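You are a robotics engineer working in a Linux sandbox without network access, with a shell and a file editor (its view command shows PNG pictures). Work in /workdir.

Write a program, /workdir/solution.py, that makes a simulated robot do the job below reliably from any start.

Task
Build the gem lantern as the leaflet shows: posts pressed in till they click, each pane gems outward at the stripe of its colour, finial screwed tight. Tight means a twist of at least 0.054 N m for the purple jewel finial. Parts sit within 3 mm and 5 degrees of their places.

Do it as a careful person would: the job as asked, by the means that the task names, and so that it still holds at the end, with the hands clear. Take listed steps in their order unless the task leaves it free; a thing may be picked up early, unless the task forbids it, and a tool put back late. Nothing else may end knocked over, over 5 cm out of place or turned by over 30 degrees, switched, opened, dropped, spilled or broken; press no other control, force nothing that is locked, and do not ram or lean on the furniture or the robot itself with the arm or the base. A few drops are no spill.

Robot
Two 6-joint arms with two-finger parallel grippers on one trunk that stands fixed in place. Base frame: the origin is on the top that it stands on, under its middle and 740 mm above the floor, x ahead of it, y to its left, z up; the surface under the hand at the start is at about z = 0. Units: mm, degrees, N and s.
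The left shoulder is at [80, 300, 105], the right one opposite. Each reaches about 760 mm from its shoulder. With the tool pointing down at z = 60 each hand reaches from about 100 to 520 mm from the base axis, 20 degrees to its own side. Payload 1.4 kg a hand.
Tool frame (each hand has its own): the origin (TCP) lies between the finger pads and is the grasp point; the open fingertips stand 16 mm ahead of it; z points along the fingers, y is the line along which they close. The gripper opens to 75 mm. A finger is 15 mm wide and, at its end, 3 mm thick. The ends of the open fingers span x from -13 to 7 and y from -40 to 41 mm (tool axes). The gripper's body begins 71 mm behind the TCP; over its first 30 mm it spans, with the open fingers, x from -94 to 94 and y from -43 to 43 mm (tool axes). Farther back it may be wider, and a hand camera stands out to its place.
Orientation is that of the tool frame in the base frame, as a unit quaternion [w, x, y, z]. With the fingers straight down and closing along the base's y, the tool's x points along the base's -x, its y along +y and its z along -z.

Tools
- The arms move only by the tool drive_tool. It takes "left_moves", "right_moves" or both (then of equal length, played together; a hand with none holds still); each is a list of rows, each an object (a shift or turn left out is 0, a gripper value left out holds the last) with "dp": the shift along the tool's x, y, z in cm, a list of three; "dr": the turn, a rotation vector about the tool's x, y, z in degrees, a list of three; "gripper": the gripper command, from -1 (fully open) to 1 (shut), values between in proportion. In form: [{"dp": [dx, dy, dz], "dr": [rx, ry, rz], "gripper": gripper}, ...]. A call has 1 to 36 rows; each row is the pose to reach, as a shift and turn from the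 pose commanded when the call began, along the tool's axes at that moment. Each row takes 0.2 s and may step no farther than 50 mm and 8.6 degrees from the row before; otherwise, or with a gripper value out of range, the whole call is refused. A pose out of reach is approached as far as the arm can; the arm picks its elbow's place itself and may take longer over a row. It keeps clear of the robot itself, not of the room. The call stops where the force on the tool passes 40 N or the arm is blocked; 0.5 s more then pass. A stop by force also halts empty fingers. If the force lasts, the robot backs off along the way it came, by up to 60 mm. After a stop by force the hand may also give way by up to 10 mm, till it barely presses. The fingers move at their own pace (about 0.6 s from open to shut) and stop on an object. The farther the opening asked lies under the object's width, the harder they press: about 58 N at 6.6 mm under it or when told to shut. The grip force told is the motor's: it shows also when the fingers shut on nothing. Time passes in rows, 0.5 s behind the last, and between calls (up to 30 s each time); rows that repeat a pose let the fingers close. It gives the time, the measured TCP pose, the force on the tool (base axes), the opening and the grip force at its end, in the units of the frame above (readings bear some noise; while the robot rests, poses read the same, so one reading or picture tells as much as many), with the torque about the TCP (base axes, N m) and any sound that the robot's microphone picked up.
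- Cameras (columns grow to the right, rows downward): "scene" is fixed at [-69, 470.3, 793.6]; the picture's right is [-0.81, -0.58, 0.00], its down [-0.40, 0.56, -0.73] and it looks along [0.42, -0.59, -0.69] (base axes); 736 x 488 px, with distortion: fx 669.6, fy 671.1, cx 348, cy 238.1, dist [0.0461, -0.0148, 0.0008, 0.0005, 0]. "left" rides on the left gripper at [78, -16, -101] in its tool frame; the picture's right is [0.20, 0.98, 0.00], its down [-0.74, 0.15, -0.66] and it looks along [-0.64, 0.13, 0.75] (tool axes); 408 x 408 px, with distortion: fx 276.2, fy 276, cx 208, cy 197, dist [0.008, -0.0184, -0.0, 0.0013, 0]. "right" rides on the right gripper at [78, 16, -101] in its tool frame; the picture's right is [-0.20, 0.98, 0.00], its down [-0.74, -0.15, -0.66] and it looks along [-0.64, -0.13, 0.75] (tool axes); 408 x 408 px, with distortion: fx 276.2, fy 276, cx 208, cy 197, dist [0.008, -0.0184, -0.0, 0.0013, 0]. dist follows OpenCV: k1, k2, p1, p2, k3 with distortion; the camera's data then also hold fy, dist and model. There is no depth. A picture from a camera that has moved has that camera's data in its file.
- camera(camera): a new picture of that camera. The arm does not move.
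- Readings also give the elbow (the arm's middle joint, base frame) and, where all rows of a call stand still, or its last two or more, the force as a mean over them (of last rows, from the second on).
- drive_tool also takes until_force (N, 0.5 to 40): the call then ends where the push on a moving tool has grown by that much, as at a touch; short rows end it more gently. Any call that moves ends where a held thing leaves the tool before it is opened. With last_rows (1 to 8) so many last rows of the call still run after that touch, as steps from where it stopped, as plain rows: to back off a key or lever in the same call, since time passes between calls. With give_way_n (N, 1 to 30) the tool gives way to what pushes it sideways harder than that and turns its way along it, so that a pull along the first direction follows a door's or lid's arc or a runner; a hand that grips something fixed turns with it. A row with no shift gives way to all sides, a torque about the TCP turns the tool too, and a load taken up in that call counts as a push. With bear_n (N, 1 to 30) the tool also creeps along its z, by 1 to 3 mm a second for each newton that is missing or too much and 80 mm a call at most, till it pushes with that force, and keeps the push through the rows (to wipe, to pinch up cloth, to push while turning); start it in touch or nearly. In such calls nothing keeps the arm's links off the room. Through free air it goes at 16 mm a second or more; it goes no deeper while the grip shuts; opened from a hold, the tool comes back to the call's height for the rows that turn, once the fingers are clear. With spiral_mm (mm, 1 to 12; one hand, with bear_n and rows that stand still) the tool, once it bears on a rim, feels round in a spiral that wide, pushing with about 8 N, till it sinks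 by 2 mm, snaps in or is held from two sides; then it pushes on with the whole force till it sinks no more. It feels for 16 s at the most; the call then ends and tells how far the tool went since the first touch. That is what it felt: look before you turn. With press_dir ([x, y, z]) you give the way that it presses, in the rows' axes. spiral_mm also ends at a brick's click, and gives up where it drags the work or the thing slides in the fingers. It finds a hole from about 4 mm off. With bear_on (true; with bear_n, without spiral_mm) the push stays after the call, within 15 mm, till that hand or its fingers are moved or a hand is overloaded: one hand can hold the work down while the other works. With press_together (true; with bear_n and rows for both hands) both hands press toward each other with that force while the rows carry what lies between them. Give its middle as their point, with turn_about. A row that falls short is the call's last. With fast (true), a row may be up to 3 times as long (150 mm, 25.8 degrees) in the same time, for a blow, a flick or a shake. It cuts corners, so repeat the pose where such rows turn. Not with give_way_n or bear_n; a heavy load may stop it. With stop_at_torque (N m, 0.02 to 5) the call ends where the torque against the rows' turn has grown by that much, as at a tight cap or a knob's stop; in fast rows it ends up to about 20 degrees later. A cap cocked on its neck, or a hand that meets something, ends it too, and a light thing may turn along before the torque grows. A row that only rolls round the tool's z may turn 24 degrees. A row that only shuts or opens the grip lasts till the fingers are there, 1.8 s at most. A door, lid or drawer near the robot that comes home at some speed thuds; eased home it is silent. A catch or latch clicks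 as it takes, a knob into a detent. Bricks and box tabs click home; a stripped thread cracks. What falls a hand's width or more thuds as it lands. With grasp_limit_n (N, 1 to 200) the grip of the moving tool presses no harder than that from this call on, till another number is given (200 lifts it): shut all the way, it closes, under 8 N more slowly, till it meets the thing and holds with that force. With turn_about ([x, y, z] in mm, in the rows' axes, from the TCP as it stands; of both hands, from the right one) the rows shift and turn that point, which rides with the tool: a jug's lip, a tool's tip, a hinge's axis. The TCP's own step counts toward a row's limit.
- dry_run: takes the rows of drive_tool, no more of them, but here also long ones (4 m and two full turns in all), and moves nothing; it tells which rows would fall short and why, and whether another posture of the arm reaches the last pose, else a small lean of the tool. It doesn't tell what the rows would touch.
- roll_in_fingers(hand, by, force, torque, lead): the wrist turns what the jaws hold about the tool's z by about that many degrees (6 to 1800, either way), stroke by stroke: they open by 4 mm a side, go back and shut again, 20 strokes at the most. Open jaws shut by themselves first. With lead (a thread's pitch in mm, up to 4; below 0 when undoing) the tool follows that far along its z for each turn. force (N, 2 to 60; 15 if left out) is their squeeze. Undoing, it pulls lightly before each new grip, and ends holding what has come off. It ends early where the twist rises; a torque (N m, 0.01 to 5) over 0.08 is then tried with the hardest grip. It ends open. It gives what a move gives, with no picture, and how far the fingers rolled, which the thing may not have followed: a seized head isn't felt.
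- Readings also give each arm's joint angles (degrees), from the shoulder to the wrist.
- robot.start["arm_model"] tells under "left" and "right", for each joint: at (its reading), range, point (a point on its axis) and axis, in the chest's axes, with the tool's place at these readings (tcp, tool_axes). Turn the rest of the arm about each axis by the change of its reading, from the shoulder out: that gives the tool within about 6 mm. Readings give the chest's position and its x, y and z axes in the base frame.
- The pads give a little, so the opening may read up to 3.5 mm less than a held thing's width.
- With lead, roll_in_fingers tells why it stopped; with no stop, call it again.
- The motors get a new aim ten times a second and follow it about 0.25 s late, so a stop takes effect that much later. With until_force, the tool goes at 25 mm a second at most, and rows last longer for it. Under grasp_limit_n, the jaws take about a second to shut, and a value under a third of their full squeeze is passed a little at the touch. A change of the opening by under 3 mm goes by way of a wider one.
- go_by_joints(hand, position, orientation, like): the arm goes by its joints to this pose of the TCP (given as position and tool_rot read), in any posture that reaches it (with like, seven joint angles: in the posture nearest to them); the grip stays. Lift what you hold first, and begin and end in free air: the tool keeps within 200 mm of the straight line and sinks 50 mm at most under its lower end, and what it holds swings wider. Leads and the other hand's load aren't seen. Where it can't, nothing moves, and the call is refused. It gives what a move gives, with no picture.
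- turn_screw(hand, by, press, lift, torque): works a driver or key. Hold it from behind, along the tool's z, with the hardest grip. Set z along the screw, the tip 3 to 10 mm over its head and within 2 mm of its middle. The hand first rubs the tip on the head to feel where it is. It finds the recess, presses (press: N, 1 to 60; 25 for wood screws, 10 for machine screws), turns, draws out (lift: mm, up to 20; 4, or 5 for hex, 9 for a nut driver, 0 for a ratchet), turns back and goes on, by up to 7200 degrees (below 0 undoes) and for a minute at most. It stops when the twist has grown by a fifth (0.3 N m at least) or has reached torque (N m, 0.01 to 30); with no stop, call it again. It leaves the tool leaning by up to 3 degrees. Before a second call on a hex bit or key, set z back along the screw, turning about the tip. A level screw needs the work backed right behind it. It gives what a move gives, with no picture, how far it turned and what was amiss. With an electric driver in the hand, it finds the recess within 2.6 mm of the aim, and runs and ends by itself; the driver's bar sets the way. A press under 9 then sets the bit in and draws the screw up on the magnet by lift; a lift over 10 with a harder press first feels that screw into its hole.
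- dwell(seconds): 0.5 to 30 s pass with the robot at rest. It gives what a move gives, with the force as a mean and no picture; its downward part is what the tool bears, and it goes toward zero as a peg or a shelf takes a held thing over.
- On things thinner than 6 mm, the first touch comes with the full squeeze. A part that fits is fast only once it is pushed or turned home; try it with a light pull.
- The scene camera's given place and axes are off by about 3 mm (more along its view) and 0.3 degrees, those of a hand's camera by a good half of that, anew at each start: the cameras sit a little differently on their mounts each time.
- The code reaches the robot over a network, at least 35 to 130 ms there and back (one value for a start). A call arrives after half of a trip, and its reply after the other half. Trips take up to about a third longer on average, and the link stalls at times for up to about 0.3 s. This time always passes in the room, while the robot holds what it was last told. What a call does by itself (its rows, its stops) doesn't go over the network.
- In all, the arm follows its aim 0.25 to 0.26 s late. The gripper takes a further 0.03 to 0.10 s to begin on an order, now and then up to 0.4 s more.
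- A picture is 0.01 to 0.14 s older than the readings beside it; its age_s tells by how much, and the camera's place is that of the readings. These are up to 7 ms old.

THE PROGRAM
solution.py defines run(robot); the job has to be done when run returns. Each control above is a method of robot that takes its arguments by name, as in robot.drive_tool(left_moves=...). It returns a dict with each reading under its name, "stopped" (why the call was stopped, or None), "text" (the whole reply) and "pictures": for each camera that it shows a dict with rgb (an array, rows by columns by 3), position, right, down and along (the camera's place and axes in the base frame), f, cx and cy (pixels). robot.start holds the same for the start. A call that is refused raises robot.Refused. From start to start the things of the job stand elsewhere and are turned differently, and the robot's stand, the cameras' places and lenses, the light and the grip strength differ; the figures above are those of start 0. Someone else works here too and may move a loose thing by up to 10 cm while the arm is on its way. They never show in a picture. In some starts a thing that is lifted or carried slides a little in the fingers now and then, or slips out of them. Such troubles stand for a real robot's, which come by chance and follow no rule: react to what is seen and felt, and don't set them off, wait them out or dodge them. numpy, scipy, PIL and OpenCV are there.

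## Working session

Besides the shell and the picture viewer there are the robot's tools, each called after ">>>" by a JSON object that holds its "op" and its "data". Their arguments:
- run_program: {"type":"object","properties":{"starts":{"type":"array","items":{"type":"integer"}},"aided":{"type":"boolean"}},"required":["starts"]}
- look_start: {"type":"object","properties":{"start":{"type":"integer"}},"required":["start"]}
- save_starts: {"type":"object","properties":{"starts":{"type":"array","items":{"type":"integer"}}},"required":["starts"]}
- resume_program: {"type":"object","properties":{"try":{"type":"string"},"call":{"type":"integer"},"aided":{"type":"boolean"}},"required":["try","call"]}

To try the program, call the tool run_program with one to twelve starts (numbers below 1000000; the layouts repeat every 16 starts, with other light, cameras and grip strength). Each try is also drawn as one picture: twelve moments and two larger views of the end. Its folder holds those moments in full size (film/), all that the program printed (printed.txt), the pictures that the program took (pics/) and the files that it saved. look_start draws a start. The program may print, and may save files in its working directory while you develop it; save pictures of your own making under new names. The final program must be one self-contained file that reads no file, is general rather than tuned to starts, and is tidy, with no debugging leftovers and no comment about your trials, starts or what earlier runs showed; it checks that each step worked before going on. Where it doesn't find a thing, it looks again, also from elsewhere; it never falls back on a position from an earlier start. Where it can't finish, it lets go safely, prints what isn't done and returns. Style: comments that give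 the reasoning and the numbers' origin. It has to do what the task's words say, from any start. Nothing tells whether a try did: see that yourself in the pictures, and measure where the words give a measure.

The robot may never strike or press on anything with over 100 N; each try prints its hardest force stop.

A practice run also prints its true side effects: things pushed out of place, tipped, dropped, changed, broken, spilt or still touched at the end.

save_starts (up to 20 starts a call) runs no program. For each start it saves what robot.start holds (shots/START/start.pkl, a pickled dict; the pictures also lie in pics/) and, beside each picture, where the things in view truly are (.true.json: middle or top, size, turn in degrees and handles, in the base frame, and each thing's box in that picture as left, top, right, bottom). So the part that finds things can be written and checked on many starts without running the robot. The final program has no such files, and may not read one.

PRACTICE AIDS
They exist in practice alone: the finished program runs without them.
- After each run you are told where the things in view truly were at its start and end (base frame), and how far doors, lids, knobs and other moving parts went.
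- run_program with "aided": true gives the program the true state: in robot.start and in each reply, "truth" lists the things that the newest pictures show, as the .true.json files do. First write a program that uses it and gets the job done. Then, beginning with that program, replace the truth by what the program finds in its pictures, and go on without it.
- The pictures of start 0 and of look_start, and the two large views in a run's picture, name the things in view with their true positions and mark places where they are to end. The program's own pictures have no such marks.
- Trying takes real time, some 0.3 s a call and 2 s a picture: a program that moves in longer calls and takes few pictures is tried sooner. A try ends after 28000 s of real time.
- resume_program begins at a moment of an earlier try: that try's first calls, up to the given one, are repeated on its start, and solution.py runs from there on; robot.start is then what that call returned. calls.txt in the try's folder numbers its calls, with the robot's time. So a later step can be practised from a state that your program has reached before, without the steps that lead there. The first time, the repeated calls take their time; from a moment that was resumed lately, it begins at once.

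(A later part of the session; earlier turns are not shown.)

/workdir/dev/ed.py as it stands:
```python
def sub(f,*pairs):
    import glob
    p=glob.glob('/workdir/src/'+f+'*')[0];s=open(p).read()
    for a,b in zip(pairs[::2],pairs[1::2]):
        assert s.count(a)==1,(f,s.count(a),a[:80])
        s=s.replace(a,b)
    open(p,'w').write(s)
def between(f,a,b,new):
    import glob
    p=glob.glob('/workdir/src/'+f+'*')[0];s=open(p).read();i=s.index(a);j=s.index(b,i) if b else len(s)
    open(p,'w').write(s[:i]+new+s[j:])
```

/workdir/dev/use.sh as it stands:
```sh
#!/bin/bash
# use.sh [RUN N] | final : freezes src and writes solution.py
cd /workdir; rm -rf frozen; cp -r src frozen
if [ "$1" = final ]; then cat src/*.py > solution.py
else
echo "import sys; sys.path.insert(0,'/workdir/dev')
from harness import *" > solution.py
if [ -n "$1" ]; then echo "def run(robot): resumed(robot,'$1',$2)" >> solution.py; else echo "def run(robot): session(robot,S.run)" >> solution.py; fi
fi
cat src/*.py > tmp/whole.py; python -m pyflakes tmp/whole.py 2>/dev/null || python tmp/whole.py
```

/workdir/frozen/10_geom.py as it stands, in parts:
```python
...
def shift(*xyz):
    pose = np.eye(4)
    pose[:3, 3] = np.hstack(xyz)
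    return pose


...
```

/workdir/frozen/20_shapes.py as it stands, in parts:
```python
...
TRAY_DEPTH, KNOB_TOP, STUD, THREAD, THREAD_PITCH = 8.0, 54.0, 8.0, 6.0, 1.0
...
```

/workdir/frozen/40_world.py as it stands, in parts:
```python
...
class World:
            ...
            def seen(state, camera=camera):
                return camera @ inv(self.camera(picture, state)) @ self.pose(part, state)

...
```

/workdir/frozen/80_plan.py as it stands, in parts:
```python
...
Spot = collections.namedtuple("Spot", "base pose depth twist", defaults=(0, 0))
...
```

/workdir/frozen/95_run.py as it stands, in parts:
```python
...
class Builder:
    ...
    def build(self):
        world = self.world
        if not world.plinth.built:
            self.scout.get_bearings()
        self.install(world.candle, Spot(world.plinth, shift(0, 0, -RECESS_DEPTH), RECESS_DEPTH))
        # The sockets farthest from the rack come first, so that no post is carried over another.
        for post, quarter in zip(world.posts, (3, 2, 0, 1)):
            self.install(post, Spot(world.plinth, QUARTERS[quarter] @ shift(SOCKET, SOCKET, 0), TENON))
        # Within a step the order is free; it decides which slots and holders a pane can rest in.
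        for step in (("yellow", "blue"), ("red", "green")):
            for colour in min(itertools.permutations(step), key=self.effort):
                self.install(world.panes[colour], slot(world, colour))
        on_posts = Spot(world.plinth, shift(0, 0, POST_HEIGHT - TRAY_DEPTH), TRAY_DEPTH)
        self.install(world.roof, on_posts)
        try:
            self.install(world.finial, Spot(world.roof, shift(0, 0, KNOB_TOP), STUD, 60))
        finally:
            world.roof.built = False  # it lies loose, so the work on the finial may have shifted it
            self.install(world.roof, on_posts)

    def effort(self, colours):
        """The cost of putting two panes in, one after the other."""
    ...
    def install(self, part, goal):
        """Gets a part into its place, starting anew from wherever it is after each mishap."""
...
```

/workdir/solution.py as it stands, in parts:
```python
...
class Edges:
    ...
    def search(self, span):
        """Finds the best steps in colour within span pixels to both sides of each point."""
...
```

```bash
cd /workdir; sed -n 975,1025p runs/062_start425/out.txt | grep -v -E '^       (plinth|board|finial|roof)' | cut -c1-200; echo 417; awk '/^384 /,0' runs/062_start417/out.txt | grep -v -E '^       (plinth|board|finial|roof)' | cut -c1-180; echo 423;  awk '/^408 /,/^424 /' runs/062_start423/out.txt | grep -v -E '^       (plinth|board|roof)' | cut -c1-180; echo 431; grep -A4 TESTDROP runs/062_start431/out.txt | cut -c1-160
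```

```text
361 R check_loose_parts>find>sightings>sightings_in>sweep>park>travel>follow 16  t664 [ 225.2 -393.8  320.2] F [-0.3 -0.8  0.9] tz 0.00 w 74.9 g0  
362 PIC scene check_loose_parts>find>sightings>sightings_in>sweep
     fits finial [  71. -252.   25.] [(20.5, 0.83, 78), (19.6, 0.85, 85), (19.2, 0.82, 82)]
363 R check_loose_parts>find>examine>close_ups>look_at>follow 15  t668 [ 383.4 -453.2  117.4] F [ 0.  -0.1  0.1] tz -0.02 w 74.9 g0  
364 PIC right check_loose_parts>find>examine>close_ups>look_at>look
     fits finial [  69.7 -252.4   22.1] [(67.5, 0.95, 89), (66.3, 0.94, 89), (64.6, 0.96, 89)]
365 R check_loose_parts>find>examine>close_ups>look_at>follow 17  t673 [ 382.  -452.9  117.5] F [ 0.3 -0.3 -0.4] tz -0.03 w 74.9 g0  
366 PIC right check_loose_parts>find>examine>close_ups>look_at>look
EXAMINED finial True [  81.8 -236.4   17.9] r[ -33.8  -44.7 -130.4] [  83.7 -236.6   21. ] r[ -38.5  -42.4 -136.1]
CK 366
PLAN finial [('right', 2.4, 80), ('right', 3.0, 55)]
367 R pick>travel>follow 26  t702 [ 379.2 -453.1   58. ] F [-1.   0.6 -0.4] tz -0.01 w 32.9 g0  
368 PIC right pick>sight>misses>look
369 R pick>line 3  t703 [ 378.6 -457.    59. ] F [-0.5  0.8  0.1] tz 0.00 w 32.9 g0  
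370 R pick>line 7 until_force=12 t705 [ 379.2 -455.2   42. ] F [-1.3  0.3  0.2] tz 0.03 w 32.9 g0 STOP stopped in row 5 (right hand): the force on the tool changed by as much as was asked; the command
371 PIC right pick>sight>misses>look
372 R pick>line 4 until_force=22 t707 [ 380.3 -453.4   40.6] F [-0.6 -0.4 -1.2] tz 0.01 w 32.9 g0 STOP stopped in row 3 (right hand): the force on the tool changed by as much as was asked; the command
   TRUE blue gem pane [50.  0. 82.] 90.0 0
   TRUE black lantern roof [  4.   0. 156.] 91.0 0
   TRUE purple jewel finial [  79. -248.   22.] 138.0 90
   TRUE black lantern plinth [ 4. -1. 21.] -89.0 0
   TRUE lantern project board [35.  0. 16.] -90.0 0
373 PIC right pick>sight>misses>look
374 R back_off>grip 3  t708 [ 380.2 -453.7   40.5] F [-0.4  0.1 -0.6] tz -0.02 w 32.9 g0  
375 R back_off>line 5  t710 [ 380.2 -453.3   58.4] F [-0.1  0.2 -1. ] tz -0.02 w 32.9 g0  
! Lost the finial; looking for it
376 PIC scene check_loose_parts>check_plinth>look
417
384 R pick>settle>line 3  t702 [ 358.2 -297.6   33.4] F [ 0.9 -1.1 -0.4] tz 0.04 w 42.0 g0  
385 R pick>grip 6 grasp_limit_n=20 t704 [ 358.8 -298.    33.9] F [-0.   0.2 -0.1] tz 0.01 w 25.1 g16  
386 R lift>bring 10  t707 [ 359.4 -297.9   61.5] F [-0.  -0.2 -1.4] tz -0.02 w 25.1 g17  
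   TRUE purple jewel finial [ 54. -83.  52.] 129.0 0
387 R seat_finial>hover>travel>follow 24  t716 [ 237.1 -233.7  323.5] F [ 0.  -0.5 -1.6] tz 0.03 w 25.1 g16  
   TRUE purple jewel finial [-67. -28. 314.] 74.0 7
! TESTDROP finial 0.68 [-63.3 -26.9 296.1] r[ -5.    1.4 -37.2]
388 R seat_finial>hover>travel>grip 3  t718 [ 236.1 -233.8  324.2] F [ 0.2 -0.5  0.8] tz -0.02 w 39.0 g0  heard: thud, thud
   TRUE purple jewel finial [-106.  -39.   14.] 52.0 102
389 R seat_finial>hover>travel>grip 6  t722 [ 236.3 -234.2  324.3] F [ 0.2  0.1 -0. ] tz 0.00 w 0.0 g0  
390 R back_off>grip 3  t723 [ 236.3 -234.2  324.3] F [-0.  -0.2 -0.3] tz 0.00 w 41.9 g0  
391 R back_off>line 3  t724 [ 236.3 -234.2  324.3] F [-0.1 -0.  -0.2] tz -0.03 w 41.9 g0  
! Lost the finial; looking for it
392 PIC scene check_loose_parts>check_plinth>look
393 R check_loose_parts>find>confirm>close_ups>look_at>follow 9  t727 [ 266.4 -220.9  280.1] F [-0.7  0.1 -2.5] tz -0.01 w 75.1 g0  
394 PIC right check_loose_parts>find>confirm>close_ups>look_at>look
395 R check_loose_parts>find>sightings>sightings_in>sweep>park>travel>follow 13  t730 [ 221.9 -393.7  322. ] F [-0.2 -0.8 -0.1] tz 0.00 w 75.1 g0  
396 PIC scene check_loose_parts>find>sightings>sightings_in>sweep
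     fits finial [-109.9  -36.    25. ] [(19.3, 0.78, 133), (17.5, 0.91, 84), (17.3, 0.76, 101)]
397 L check_loose_parts>find>examine>close_ups>look_at>follow 26  t738 [247.8 -83.4 110.6] F [-0.8  0.5  0.3] tz 0.01 w 74.9 g0  
398 PIC left check_loose_parts>find>examine>close_ups>look_at>look
     fits finial [-108.7  -36.1   14.1] [(35.5, 0.94, 101), (28.7, 0.86, 94), (26.9, 0.83, 79)]
     fits finial [-100.9    0.    25. ] [(37.4, 0.94, 102), (35.0, 0.9, 102), (26.4, 0.8, 91)]
399 L check_loose_parts>find>examine>close_ups>look_at>follow 24  t747 [ 149.2 -133.8  162.6] F [ 0.  -0.1 -0.2] tz -0.01 w 74.9 g0  
400 PIC left check_loose_parts>find>examine>close_ups>look_at>look
EXAMINED finial True [-99.4 -48.   28. ] r[-26.   33.1 115.2] [-95.7 -51.3  17.2] r[-36.4  42.6 155. ]
CK 400
PLAN finial []
! Neither hand can take the finial to its place
401 PIC scene check_loose_parts>check_plinth>look
CK 401
PLAN finial [('right', 3.4, 115), ('right', 0.9, 90), ('right', 3.0, 55)]
402 L park>travel>follow 27  t774 [222.6 394.6 323. ] F [ 0.5 -0.7 -1.2] tz 0.00 w 74.9 g0  
! The right hand finds no clear way
403 PIC scene check_loose_parts>check_plinth>look
CK 403
PLAN finial [('right', 5.8, 115), ('left', 0.8, 90), ('left', 3.5, 70)]
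! The right hand finds no clear way
404 PIC scene check_loose_parts>check_plinth>look
CK 404
PLAN finial []
! Neither hand can take the finial to its place
405 PIC scene check_loose_parts>check_plinth>look
CK 405
SEATED roof True 0.18 [-0.3  0.3  0.1] r[-0.1 -0.1 -0.1]
SEATED roof True 0.18 [-0.3  0.3  0.1] r[-0.1 -0.1 -0.1]
SEATED roof True 0.18 [-0.3  0.3  0.1] r[-0.1 -0.1 -0.1]
! Gave up: neither hand can take the finial to its place
! Not done: finial
423
408 PIC right check_loose_parts>find>examine>close_ups>look_at>look
EXAMINED finial True [  45.6 -220.1   21.1] r[ 54.9 -15.6 -25.1] [  45.2 -219.8   23.3] r[ 54.6 -17.5 -41.4]
CK 408
PLAN finial [('right', 1.3, 90), ('right', 3.0, 55)]
409 R pick>travel>follow 11  t769 [ 374.4 -429.1   64.6] F [-0.2  0.2  0.8] tz -0.01 w 42.0 g0  
410 PIC right pick>sight>misses>look
       finial 0.72 [  44.7 -219.5   24.3] r[ 54.6 -17.3 -39.9] sd[0.3 0.2 0.5 0.7 0.6 0.4] dcam [ 0.  0. -0.] 
       finial 0.72 [  44.4 -219.4   24.9] r[ 54.6 -17.2 -39.7] sd[0.3 0.2 0.6 0.7 0.6 0.4] dcam [ 0.  0. -0.] 
       finial 0.73 [  44.3 -219.3   25.2] r[ 54.6 -17.4 -40.1] sd[0.3 0.2 0.6 0.7 0.6 0.4] dcam [ 0.  0. -0.] 
411 R pick>line 3  t771 [ 373.8 -428.9   65.8] F [-2.   1.2 -0.3] tz 0.00 w 42.0 g0  
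412 R pick>line 7 until_force=12 t773 [ 374.1 -428.4   36.1] F [-0.8  0.3  0.1] tz -0.01 w 42.0 g0  
413 PIC right pick>sight>misses>look
       finial 0.69 [  45.2 -219.4   23.3] r[ 54.5 -17.5 -39.9] sd[0.2 0.1 0.4 0.5 0.4 0.3] dcam [-0.1 -0.4  0.2] 
       finial 0.67 [  45.7 -219.3   22.5] r[ 54.5 -17.8 -40.1] sd[0.3 0.2 0.5 0.7 0.6 0.4] dcam [-0.  -0.   0.1] 
       finial 0.63 [  44.6 -218.9   24.1] r[ 54.2 -18.  -40.8] sd[0.3 0.2 0.5 0.8 0.5 0.5] dcam [-0. -0. -0.] 
414 R pick>settle>line 3  t774 [ 374.3 -427.5   34.9] F [ 2.  -1.2  0.3] tz 0.02 w 42.0 g0  
415 R pick>settle>line 3  t776 [ 374.1 -429.1   34.3] F [ 0.4  0.5 -0.3] tz -0.02 w 42.0 g0  
416 R pick>grip 6 grasp_limit_n=20 t779 [ 374.8 -428.9   34.3] F [0.1 0.1 0.1] tz 0.02 w 25.1 g18  
417 R lift>bring 10  t781 [ 375.7 -428.8   62.2] F [ 0.1 -0.1 -1.2] tz -0.03 w 25.1 g18  
   TRUE purple jewel finial [  62. -225.   50.] 72.0 90
418 R hover>travel>follow 9  t784 [ 348.1 -399.3   73.7] F [ 1.5 -0.3 -0.2] tz -0.01 w 25.1 g18  
   TRUE purple jewel finial [  35. -194.   62.] 46.0 92
! TESTDROP finial 0.29 [  23.4 -182.    63.7] r[ 39.3 -41.6 -71.4]
419 R hover>travel>grip 3  t785 [ 348.1 -399.3   74.1] F [ 0.2  0.2 -0.5] tz 0.01 w 38.8 g0  
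   TRUE purple jewel finial [  34. -194.   22.] 44.0 90
420 R hover>travel>grip 6  t789 [ 347.9 -399.2   73.9] F [ 0.2  0.1 -0.1] tz 0.01 w 0.0 g0  
421 R back_off>grip 3  t790 [ 347.9 -399.2   74.3] F [ 0.3  0.1 -0.1] tz 0.00 w 42.7 g0  
422 R back_off>line 3  t792 [ 347.9 -399.2   74.2] F [ 0.5 -0.1  0.1] tz 0.00 w 42.7 g0  
! Lost the finial; looking for it
423 PIC scene check_loose_parts>check_plinth>look
424 R check_loose_parts>find>confirm>close_ups>look_at>follow 8  t794 [ 371.1 -426.1  120.7] F [ 0.3 -0.2 -0.3] tz 0.03 w 75.1 g0  
431
! TESTDROP finial 0.56 [  85.1 -145.7  160.7] r[-0.4 -0.8 58.4]
346 R seat_finial>hover>travel>grip 3  t640 [ 395.4 -352.5  193.3] F [-0.9 -0.2 -0.9] tz 0.01 w 39.0 g0  heard: thud
   TRUE purple jewel finial [ 31. -89.  22.] -137.0 90
347 R seat_finial>hover>travel>grip 6  t644 [ 395.2 -352.8  193.1] F [ 0.1 -0.1 -0. ] tz 0.03 w 0.3 g0  
348 R back_off>grip 3  t645 [ 394.9 -352.3  192.9] F [ 0.1 -0.1 -0.2] tz -0.03 w 41.8 g0  
--
! TESTDROP finial 0.53 [-62.7 -57.4 287.7] r[13.6 -0.6 25.3]
373 R seat_finial>hover>travel>grip 3  t710 [ 244.2 -267.9  323.2] F [ 0.1 -0.4 -0.5] tz -0.01 w 39.1 g0  heard: thud, thud
   TRUE purple jewel finial [-209. -141.   14.] 91.0 87
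374 R seat_finial>hover>travel>grip 6  t714 [ 244.7 -267.9  323.3] F [-0.   0.  -0.2] tz 0.01 w 0.7 g0  
   TRUE purple jewel finial [-207. -147.   13.] 94.0 90
```

```bash
cd /workdir; awk '/^47[0-9] /,0' runs/062_start426/out.txt | grep -E '^[0-9]+ [LR]|^!|PLAN|ON_STUD|LIFT_OFF' | awk '{print $3, ($1=="PLAN"||$1=="!"||$1=="ON_STUD"||$1=="LIFT_OFF")?$0:""}' | sed 's/>.*//' | uniq -c | head -60; cd dev; OMP_NUM_THREADS=1 timeout 100 python3 t94.py '062_*' | cut -c1-150 | head -20
```

```text
      5 check_loose_parts
      1 [('right', PLAN finial [('right', 0.8, 90), ('right', 3.0, 55)]
      7 pick
      1 lift
      1 hover
      5 approach
      3 land
      2 release
      1 [('right', PLAN finial [('right', 2.9, 55)]
      6 pick
      1 lift
     10 seat_finial
      1       ON_STUD True
      2 release
      1 travel
      1 line 
      1 stroke
      1 stroke 
      2 stroke
      1 stroke 
      2 stroke
      1 stroke 
      2 stroke
      1 stroke 
      2 stroke
      1 stroke 
      2 stroke
      1 stroke 
      2 stroke
      1 stroke 
      2 stroke
      1 stroke 
      2 stroke
      1 stroke 
      2 stroke
      1 stroke 
      2 stroke
      1 stroke 
      2 stroke
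      1 stroke 
      2 stroke
      1 stroke 
      2 stroke
      1 stroke 
      2 stroke
      1 stroke 
      2 stroke
      1 stroke 
      2 stroke
      1 stroke 
      1 stroke
     51 holding_twist
      1 stroke
      1 stroke 
      2 stroke
      1 stroke 
      1 stroke
     51 holding_twist
      1 stroke
      1 stroke 
062_start416 278 seat_pane>land>lower>line red pane old 4.2 new 1.0 F [ 0.8  -0.98 12.44] M [-0.49, 0.04, 0.0] pitch 5
062_start417 277 release>grip red pane old 4.3 new 0.5 F [-0.02 -0.3   1.93] M [0.0, -0.02, 0.02] pitch 5
062_start417 384 pick>settle>line finial old 3.3 new 0.9 F [ 0.94 -1.14 -0.44] M [0.0, -0.02, 0.04] pitch 49
062_start429 409 pick>grip finial old 0.2 new -1.8 F [ 0.23 -0.53 -0.07] M [0.0, 0.02, -0.02] pitch 33
```

```bash
cd /workdir; python3 - <<'E'
import glob,re,os,collections
n=0;c=collections.Counter();seen=set()
for d in sorted(glob.glob('runs/0*')):
    f=d+'/out.txt'
    if not os.path.exists(f): continue
    L=open(f).read().split('\n');part=None;s=d.split('start')[1]
    if len(L)<600: continue
    ev=[]
    for i,l in enumerate(L):
        if l.startswith('PLAN'): part=l.split(' [')[0][5:]
        if 'held thing left' in l and not any('TESTDROP' in x for x in L[i-6:i]): ev.append((part,l.split()[2]))
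    if s not in seen: n+=1
    if ev: print(d[5:],ev,'DONE' if any('Done: the' in l for l in L) else 'FAIL','' if s not in seen else '(again)')
    seen.add(s)
print(n)
E
cd dev; python3 - <<'E'
from ed import *
sub('95','''        try:
            self.install(world.finial, Spot(world.roof, shift(0, 0, KNOB_TOP), STUD, 60))
        finally:
            world.roof.built = False  # it lies loose, so the work on the finial may have shifted it
            self.install(world.roof, on_posts)
''','''        self.install(world.finial, Spot(world.roof, shift(0, 0, KNOB_TOP), STUD, 60))
        world.roof.built = False  # it lies loose, so screwing may have shifted it
        self.install(world.roof, on_posts)
''')
E
cd ..; awk '/^5[67][0-9] /,0' runs/062_start426/out.txt | grep -E 'stroke [0-9]|finial 0|TRUE|take>grip.*' | grep -v 'stroke>take' | cut -c1-150 | head -70
```

```text
018_start11 [('roof', 'hover>travel>follow')] DONE 
025_start69 [('roof', 'hover>travel>follow')] DONE 
027_start100 [('finial', 'seat_finial>hover>travel>follow')] DONE 
028_start48 [('roof', 'hover>travel>follow')] DONE (again)
035_start291 [('yellow pane', 'seat_pane>hover>travel>follow')] FAIL 
037_start129 [('finial', 'seat_finial>hover>travel>follow')] DONE 
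043_start163 [('roof', 'lift>bring')] DONE 
044_start167 [('finial', 'seat_finial>hover>travel>follow')] DONE 
059_start400 [('finial', 'seat_finial>hover>travel>follow')] DONE 
062_start417 [('roof', 'hover>travel>follow')] FAIL 
062_start423 [('finial', 'seat_finial>hover>travel>follow')] DONE 
062_start429 [('post 3', 'seat_post>hover>travel>follow'), ('finial', 'seat_finial>hover>travel>follow')] DONE 
152
562 R stroke 16 stop_at_torque=0.13 t1131 [ 307.5 -205.7  208. ] F [ 0.1 -0.7  0. ] tz 0.03 w 24.7 g18  
   TRUE black lantern roof [ -1.   0. 158.] -180.0 0
   TRUE purple jewel finial [ -1.   0. 201.] -51.0 0
   TRUE black lantern roof [ -1.   0. 156.] -180.0 0
   TRUE purple jewel finial [ -1.   0. 199.] -51.0 0
565 R stroke 16 stop_at_torque=0.13 t1142 [ 308.  -205.   207.6] F [-1.5  0.1  3.4] tz 0.01 w 24.8 g18  
       finial 0.81 [ -0.2  -0.4 183.7] r[   0.3    1.2 -176.4] sd[0.1 0.2 0.2 0.3 0.3 0.6] dcam [ 0.1  0.1 -0.1] 
       finial 0.84 [ -0.7  -1.2 184. ] r[   0.9    2.2 -176.3] sd[0.2 0.3 0.3 0.5 0.4 0.6] dcam [ 0.  0. -0.] 
       finial 0.83 [ -0.8  -1.4 184. ] r[   1.     2.5 -176.3] sd[0.2 0.3 0.3 0.5 0.4 0.6] dcam [ 0. -0. -0.] 
569 R stroke 17 stop_at_torque=0.13 t1153 [ 309.5 -206.1  208.1] F [0.8 0.4 1.8] tz 0.00 w 24.9 g16 STOP stopped in row 15 (right hand): the torque gr
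572 R stroke 16 stop_at_torque=0.13 t1164 [ 307.6 -204.7  206. ] F [ 0.8 -0.8  1.9] tz 0.02 w 24.7 g17  
575 R stroke 16 stop_at_torque=0.13 t1174 [ 308.5 -205.8  207. ] F [-0.2 -1.3  0.3] tz 0.00 w 24.8 g18  
       finial 0.80 [ -0.1  -0.4 182.8] r[   0.4    1.1 -108. ] sd[0.1 0.2 0.2 0.3 0.3 0.6] dcam [ 0.   0.  -0.1] 
       finial 0.82 [ -0.5  -1.  183. ] r[   1.2    1.9 -108.1] sd[0.2 0.3 0.3 0.5 0.3 0.6] dcam [ 0.  0. -0.] 
       finial 0.84 [ -0.5  -1.2 183. ] r[   1.1    2.1 -107. ] sd[0.2 0.3 0.3 0.5 0.4 0.6] dcam [-0. -0. -0.] 
579 R stroke 16 stop_at_torque=0.13 t1187 [ 308.1 -205.3  206.5] F [-1.  -2.1  2.2] tz 0.03 w 25.0 g18  
582 R stroke 16 stop_at_torque=0.13 t1198 [ 308.  -205.7  205. ] F [ 0.  -0.6  0.4] tz 0.00 w 24.9 g17  
585 R stroke 16 stop_at_torque=0.13 t1209 [ 308.4 -205.4  206.5] F [-0.7 -0.2  0.3] tz -0.01 w 24.9 g17  
       finial 0.82 [ -0.3  -0.3 182. ] r[  0.5   1.1 -63.1] sd[0.1 0.2 0.2 0.3 0.3 0.5] dcam [ 0.   0.  -0.1] 
       finial 0.80 [ -0.6  -0.9 182.1] r[  1.2   2.2 -63.2] sd[0.2 0.3 0.3 0.5 0.4 0.6] dcam [ 0.  0. -0.] 
       finial 0.79 [ -0.7  -1.  182.1] r[  1.3   2.4 -63.3] sd[0.2 0.3 0.3 0.5 0.4 0.6] dcam [-0. -0. -0.] 
589 R stroke 16 stop_at_torque=0.13 t1221 [ 307.1 -204.2  205.8] F [0.  0.9 0.4] tz 0.03 w 24.8 g16  
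   TRUE black lantern roof [ -1.   1. 158.] 180.0 0
   TRUE black lantern roof [ -1.   1. 156.] -180.0 0
   TRUE purple jewel finial [ -1.   1. 196.] -143.0 0
592 R stroke 16 stop_at_torque=0.13 t1231 [ 308.  -207.4  206.1] F [-1.2  0.5 -0.4] tz -0.07 w 24.7 g17 STOP stopped in row 10 (right hand): the torqu
607 R holding_twist>take>grip 1 grasp_limit_n=20 t1248 [ 308.1 -208.2  207.2] F [-0.2 -0.1  0.2] tz 0.00 w 25.1 g18  
646 R stroke 16 stop_at_torque=0.13 t1288 [ 308.3 -205.6  204.2] F [-0.3  0.6  4.5] tz 0.03 w 24.9 g18  
       finial 0.77 [ -0.4  -0.3 181.1] r[  0.6   1.2 -14.6] sd[0.1 0.2 0.2 0.3 0.3 0.6] dcam [ 0.1  0.  -0.1] 
       finial 0.77 [ -0.7  -0.7 181.2] r[  1.3   2.1 -14.7] sd[0.2 0.3 0.3 0.4 0.4 0.6] dcam [ 0.  0. -0.] 
       finial 0.80 [ -0.8  -0.9 181.2] r[  1.4   2.4 -14.6] sd[0.2 0.3 0.3 0.5 0.4 0.6] dcam [-0. -0. -0.] 
650 R stroke 16 stop_at_torque=0.13 t1300 [ 308.4 -205.7  204.5] F [1.6 0.9 1.3] tz -0.04 w 24.4 g18 STOP stopped in row 13 (right hand): the torque g
665 R holding_twist>take>grip 1 grasp_limit_n=20 t1316 [ 307.9 -208.2  206.5] F [0.1 0.2 0.3] tz -0.02 w 25.0 g17  
704 R stroke 16 stop_at_torque=0.13 t1356 [ 308.2 -205.6  203.9] F [ 0.1 -1.4  2.7] tz 0.07 w 24.8 g17  
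707 R stroke 16 stop_at_torque=0.13 t1366 [ 308.4 -205.3  203.6] F [-1.1 -0.1  1.2] tz 0.27 w 24.9 g17  
722 R holding_twist>take>grip 1 grasp_limit_n=20 t1384 [ 308.5 -209.2  204.6] F [-0.2  0.2  0.2] tz 0.02 w 25.0 g17  
```

```bash
cd /workdir; dev/use.sh final; python3 - <<'E'
import ast,re,collections
s=open('/workdir/solution.py').read();t=ast.parse(s)
names=collections.Counter(n.id for n in ast.walk(t) if isinstance(n,ast.Name) and isinstance(n.ctx,ast.Load))
attrs=collections.Counter(n.attr for n in ast.walk(t) if isinstance(n,ast.Attribute) and isinstance(n.ctx,ast.Load))
for n in ast.walk(t):
    if isinstance(n,(ast.FunctionDef,ast.ClassDef)) and not names[n.name] and not attrs[n.name] and not n.name.startswith('__'): print('unused def',n.name)
    if isinstance(n,ast.Name) and isinstance(n.ctx,ast.Store) and not names[n.id] and n.id!='_': print('unused name',n.id,n.lineno)
    if isinstance(n,ast.Attribute) and isinstance(n.ctx,ast.Store) and not attrs[n.attr]: print('unused attr',n.attr,n.lineno)
import builtins
stored={n.id for n in ast.walk(t) if isinstance(n,ast.Name) and isinstance(n.ctx,ast.Store)}|{n.name for n in ast.walk(t) if isinstance(n,(ast.FunctionDef,ast.ClassDef,ast.ExceptHandler))}|{n.arg for n in ast.walk(t) if isinstance(n,ast.arg)}|{(a.asname or a.name) for n in ast.walk(t) if isinstance(n,(ast.Import,ast.ImportFrom)) for a in n.names}
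print('undefined',[k for k in names if k not in stored and not hasattr(builtins,k)])
print('long',[i+1 for i,l in enumerate(s.split('\n')) if len(l)>110]);print(len(s.split('\n')))
for i,l in enumerate(s.split('\n')):
    if re.search(r'trial|earlier run|debug|truth|open\(|pickle|TODO|start \d',l): print(i+1,l)
print(re.findall(r'\n{4,}',s), repr(s[-60:]))
E
cp solution.py tmp/solution_063.py; md5sum solution.py; diff <(cat tmp/src_059/*.py) solution.py | head -150
```

```text
unused name MISS 404
unused name PRIORS 542
unused name SCENE_PRIOR 545
unused name SQUEEZE 2222
unused name TIGHT 2222
undefined []
long []
2457
[] 'join(missing) if missing else "Done: the lantern is built")\n'
859d015bce53554026ada57205db2aa8  solution.py
300,301c300,301
<     """A finger with its pad at y = 0: a wedge that widens and thickens toward the hand."""
<     sections = ((16, -7, 3), (-14, -32, 7), (-52, -66, 23), (-71, -94, 23))
---
>     """A finger as it shows in pictures, with its pad at y = 0: a wedge that grows toward the hand."""
>     sections = ((16, -7, 3), (-14, -32, 7), (-52, -66, 23))
316c316
< FINGER_MASK = {side: Shape([padded(finger_corners(side)[:12], 3)]) for side in (-1, 1)}
---
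> FINGER_MASK = {side: Shape([padded(finger_corners(side), 3)]) for side in (-1, 1)}
853a854,859
> # A finger's sections as z, rear edge and thickness, from lowering it onto a post's top at many places.
> FINGER = ((16, -7, 3), (10, -12, 4), (3, -18, 5), (-5, -24.5, 6), (-14, -32, 7), (-23, -41.5, 11.5),
>           (-32, -52, 16), (-37, -60, 18), (-42, -69, 20), (-46, -81, 22), (-51, -94, 23), (-61, -94, 24),
>           (-71, -94, 23))
> 
> 
856d861
<     corners = finger_corners(1)[1::4]
858,859c863
<     for z in (16, 10, 3, -5, -14, -23, -32, -42, -52, -62, -71):
<         back, thick = (np.interp(-z, -corners[:, 2], corners[:, k]) for k in (0, 1))
---
>     for z, back, thick in FINGER:
863,864c867
<     # The body's rear edge gets 6 mm extra: it swings that far when a held part sits 3 degrees askew.
<     balls += [(x, y, -80, 14 + 6 * (x < -80)) for x in np.linspace(-84, -3, 5) for y in (-32, -11, 11, 32)]
---
>     balls += [(x, y, -74 - abs(y) / 5, 14) for x in np.linspace(-84, -3, 5) for y in (-32, -11, 11, 32)]
1689c1692
<     in a rack or holder, it stands `sunk` that deep.
---
>     in a rack or holder, it stands `sunk` that deep. The pads close along the y of `frame`.
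1692c1695
<     def __init__(self, points, yaws, pitch, width, opening, squeeze, sunk=0):
---
>     def __init__(self, points, yaws, pitch, width, opening, squeeze, sunk=0, frame=np.eye(4)):
1697c1700
<         self.grasps = yawed(self.yaws)[:, None] @ variants
---
>         self.grasps = yawed(self.yaws)[:, None] @ frame @ variants
1708c1711,1715
< FLAME = Grip([(0, 48)], ROUND, 10, 8, 20, 20)  # for a candle in a corner too tight to get round it
---
> # For corners too tight for those: the candle by its flame; the finial with less room, or by its ends.
> SPARE_GRIPS = {"candle": [Grip([(0, 48)], ROUND, 10, 8, 20, 20)],
>                "finial": [Grip([(0, JEWEL), (-4, JEWEL), (4, JEWEL)], ROUND, 150, 25, 33, 20),
>                           Grip([(0, 0), (0, 3), (0, 6)], ROUND, 5, 32, 42, 20,
>                                frame=shift(FINIAL.middle) @ about(0, 90))]}
1823c1830
< def plan(world, part, goal, grip=None):
---
> def plan(world, part, goal):
1825c1832
<     grip = grip or GRIPS[part.kind]
---
>     usual = GRIPS[part.kind]
1829c1836
<     def costs_at(k):
---
>     def costs_at(k, grip):
1832,1849c1839,1860
<     order = itertools.count()
<     queue = [(0.0, next(order), 1, [])]
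<     done = set()
<     while queue:
<         total, _, here, moves = heapq.heappop(queue)
<         if here == 0:
<             return moves
<         if here in done:
<             continue
<         done.add(here)
<         for k in sorted(set(range(len(spots))) - done):
<             move = best_move(part, grip, costs_at(here), costs_at(k), spots[k])
<             if np.isfinite(move.cost):
<                 cost = total + move.cost + REGRASP * (k > 0)
<                 heapq.heappush(queue, (cost, next(order), k, moves + [move]))
<             if k == 0 and move.cost < REGRASP + 1:
<                 break
<     return plan(world, part, goal, FLAME) if grip is GRIPS["candle"] else []
---
>     def chain(first_grip):
>         order = itertools.count()
>         queue = [(0.0, next(order), 1, [])]
>         done = set()
>         while queue:
>             total, _, here, moves = heapq.heappop(queue)
>             if here == 0:
>                 return moves
>             grip = usual if moves else first_grip
>             if here in done or np.isinf(costs_at(here, grip)).all():
>                 continue
>             done.add(here)
>             for k in sorted(set(range(len(spots))) - done):
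>                 move = best_move(part, grip, costs_at(here, grip), costs_at(k, grip), spots[k])
>                 if np.isfinite(move.cost):
>                     cost = total + move.cost + REGRASP * (k > 0)
>                     heapq.heappush(queue, (cost, next(order), k, moves + [move]))
>                 if k == 0 and move.cost < REGRASP + 1:
>                     break
>         return []
> 
>     return next(filter(None, map(chain, [usual, *SPARE_GRIPS.get(part.kind, [])])), [])
1924c1935,1936
<         else:
---
>         short = norm(at(arm.aim) - at(world.told[arm.hand]))  # up to 2 mm by friction alone
>         if stopped or (short > 3 and norm(arm.force()) > 8):
```

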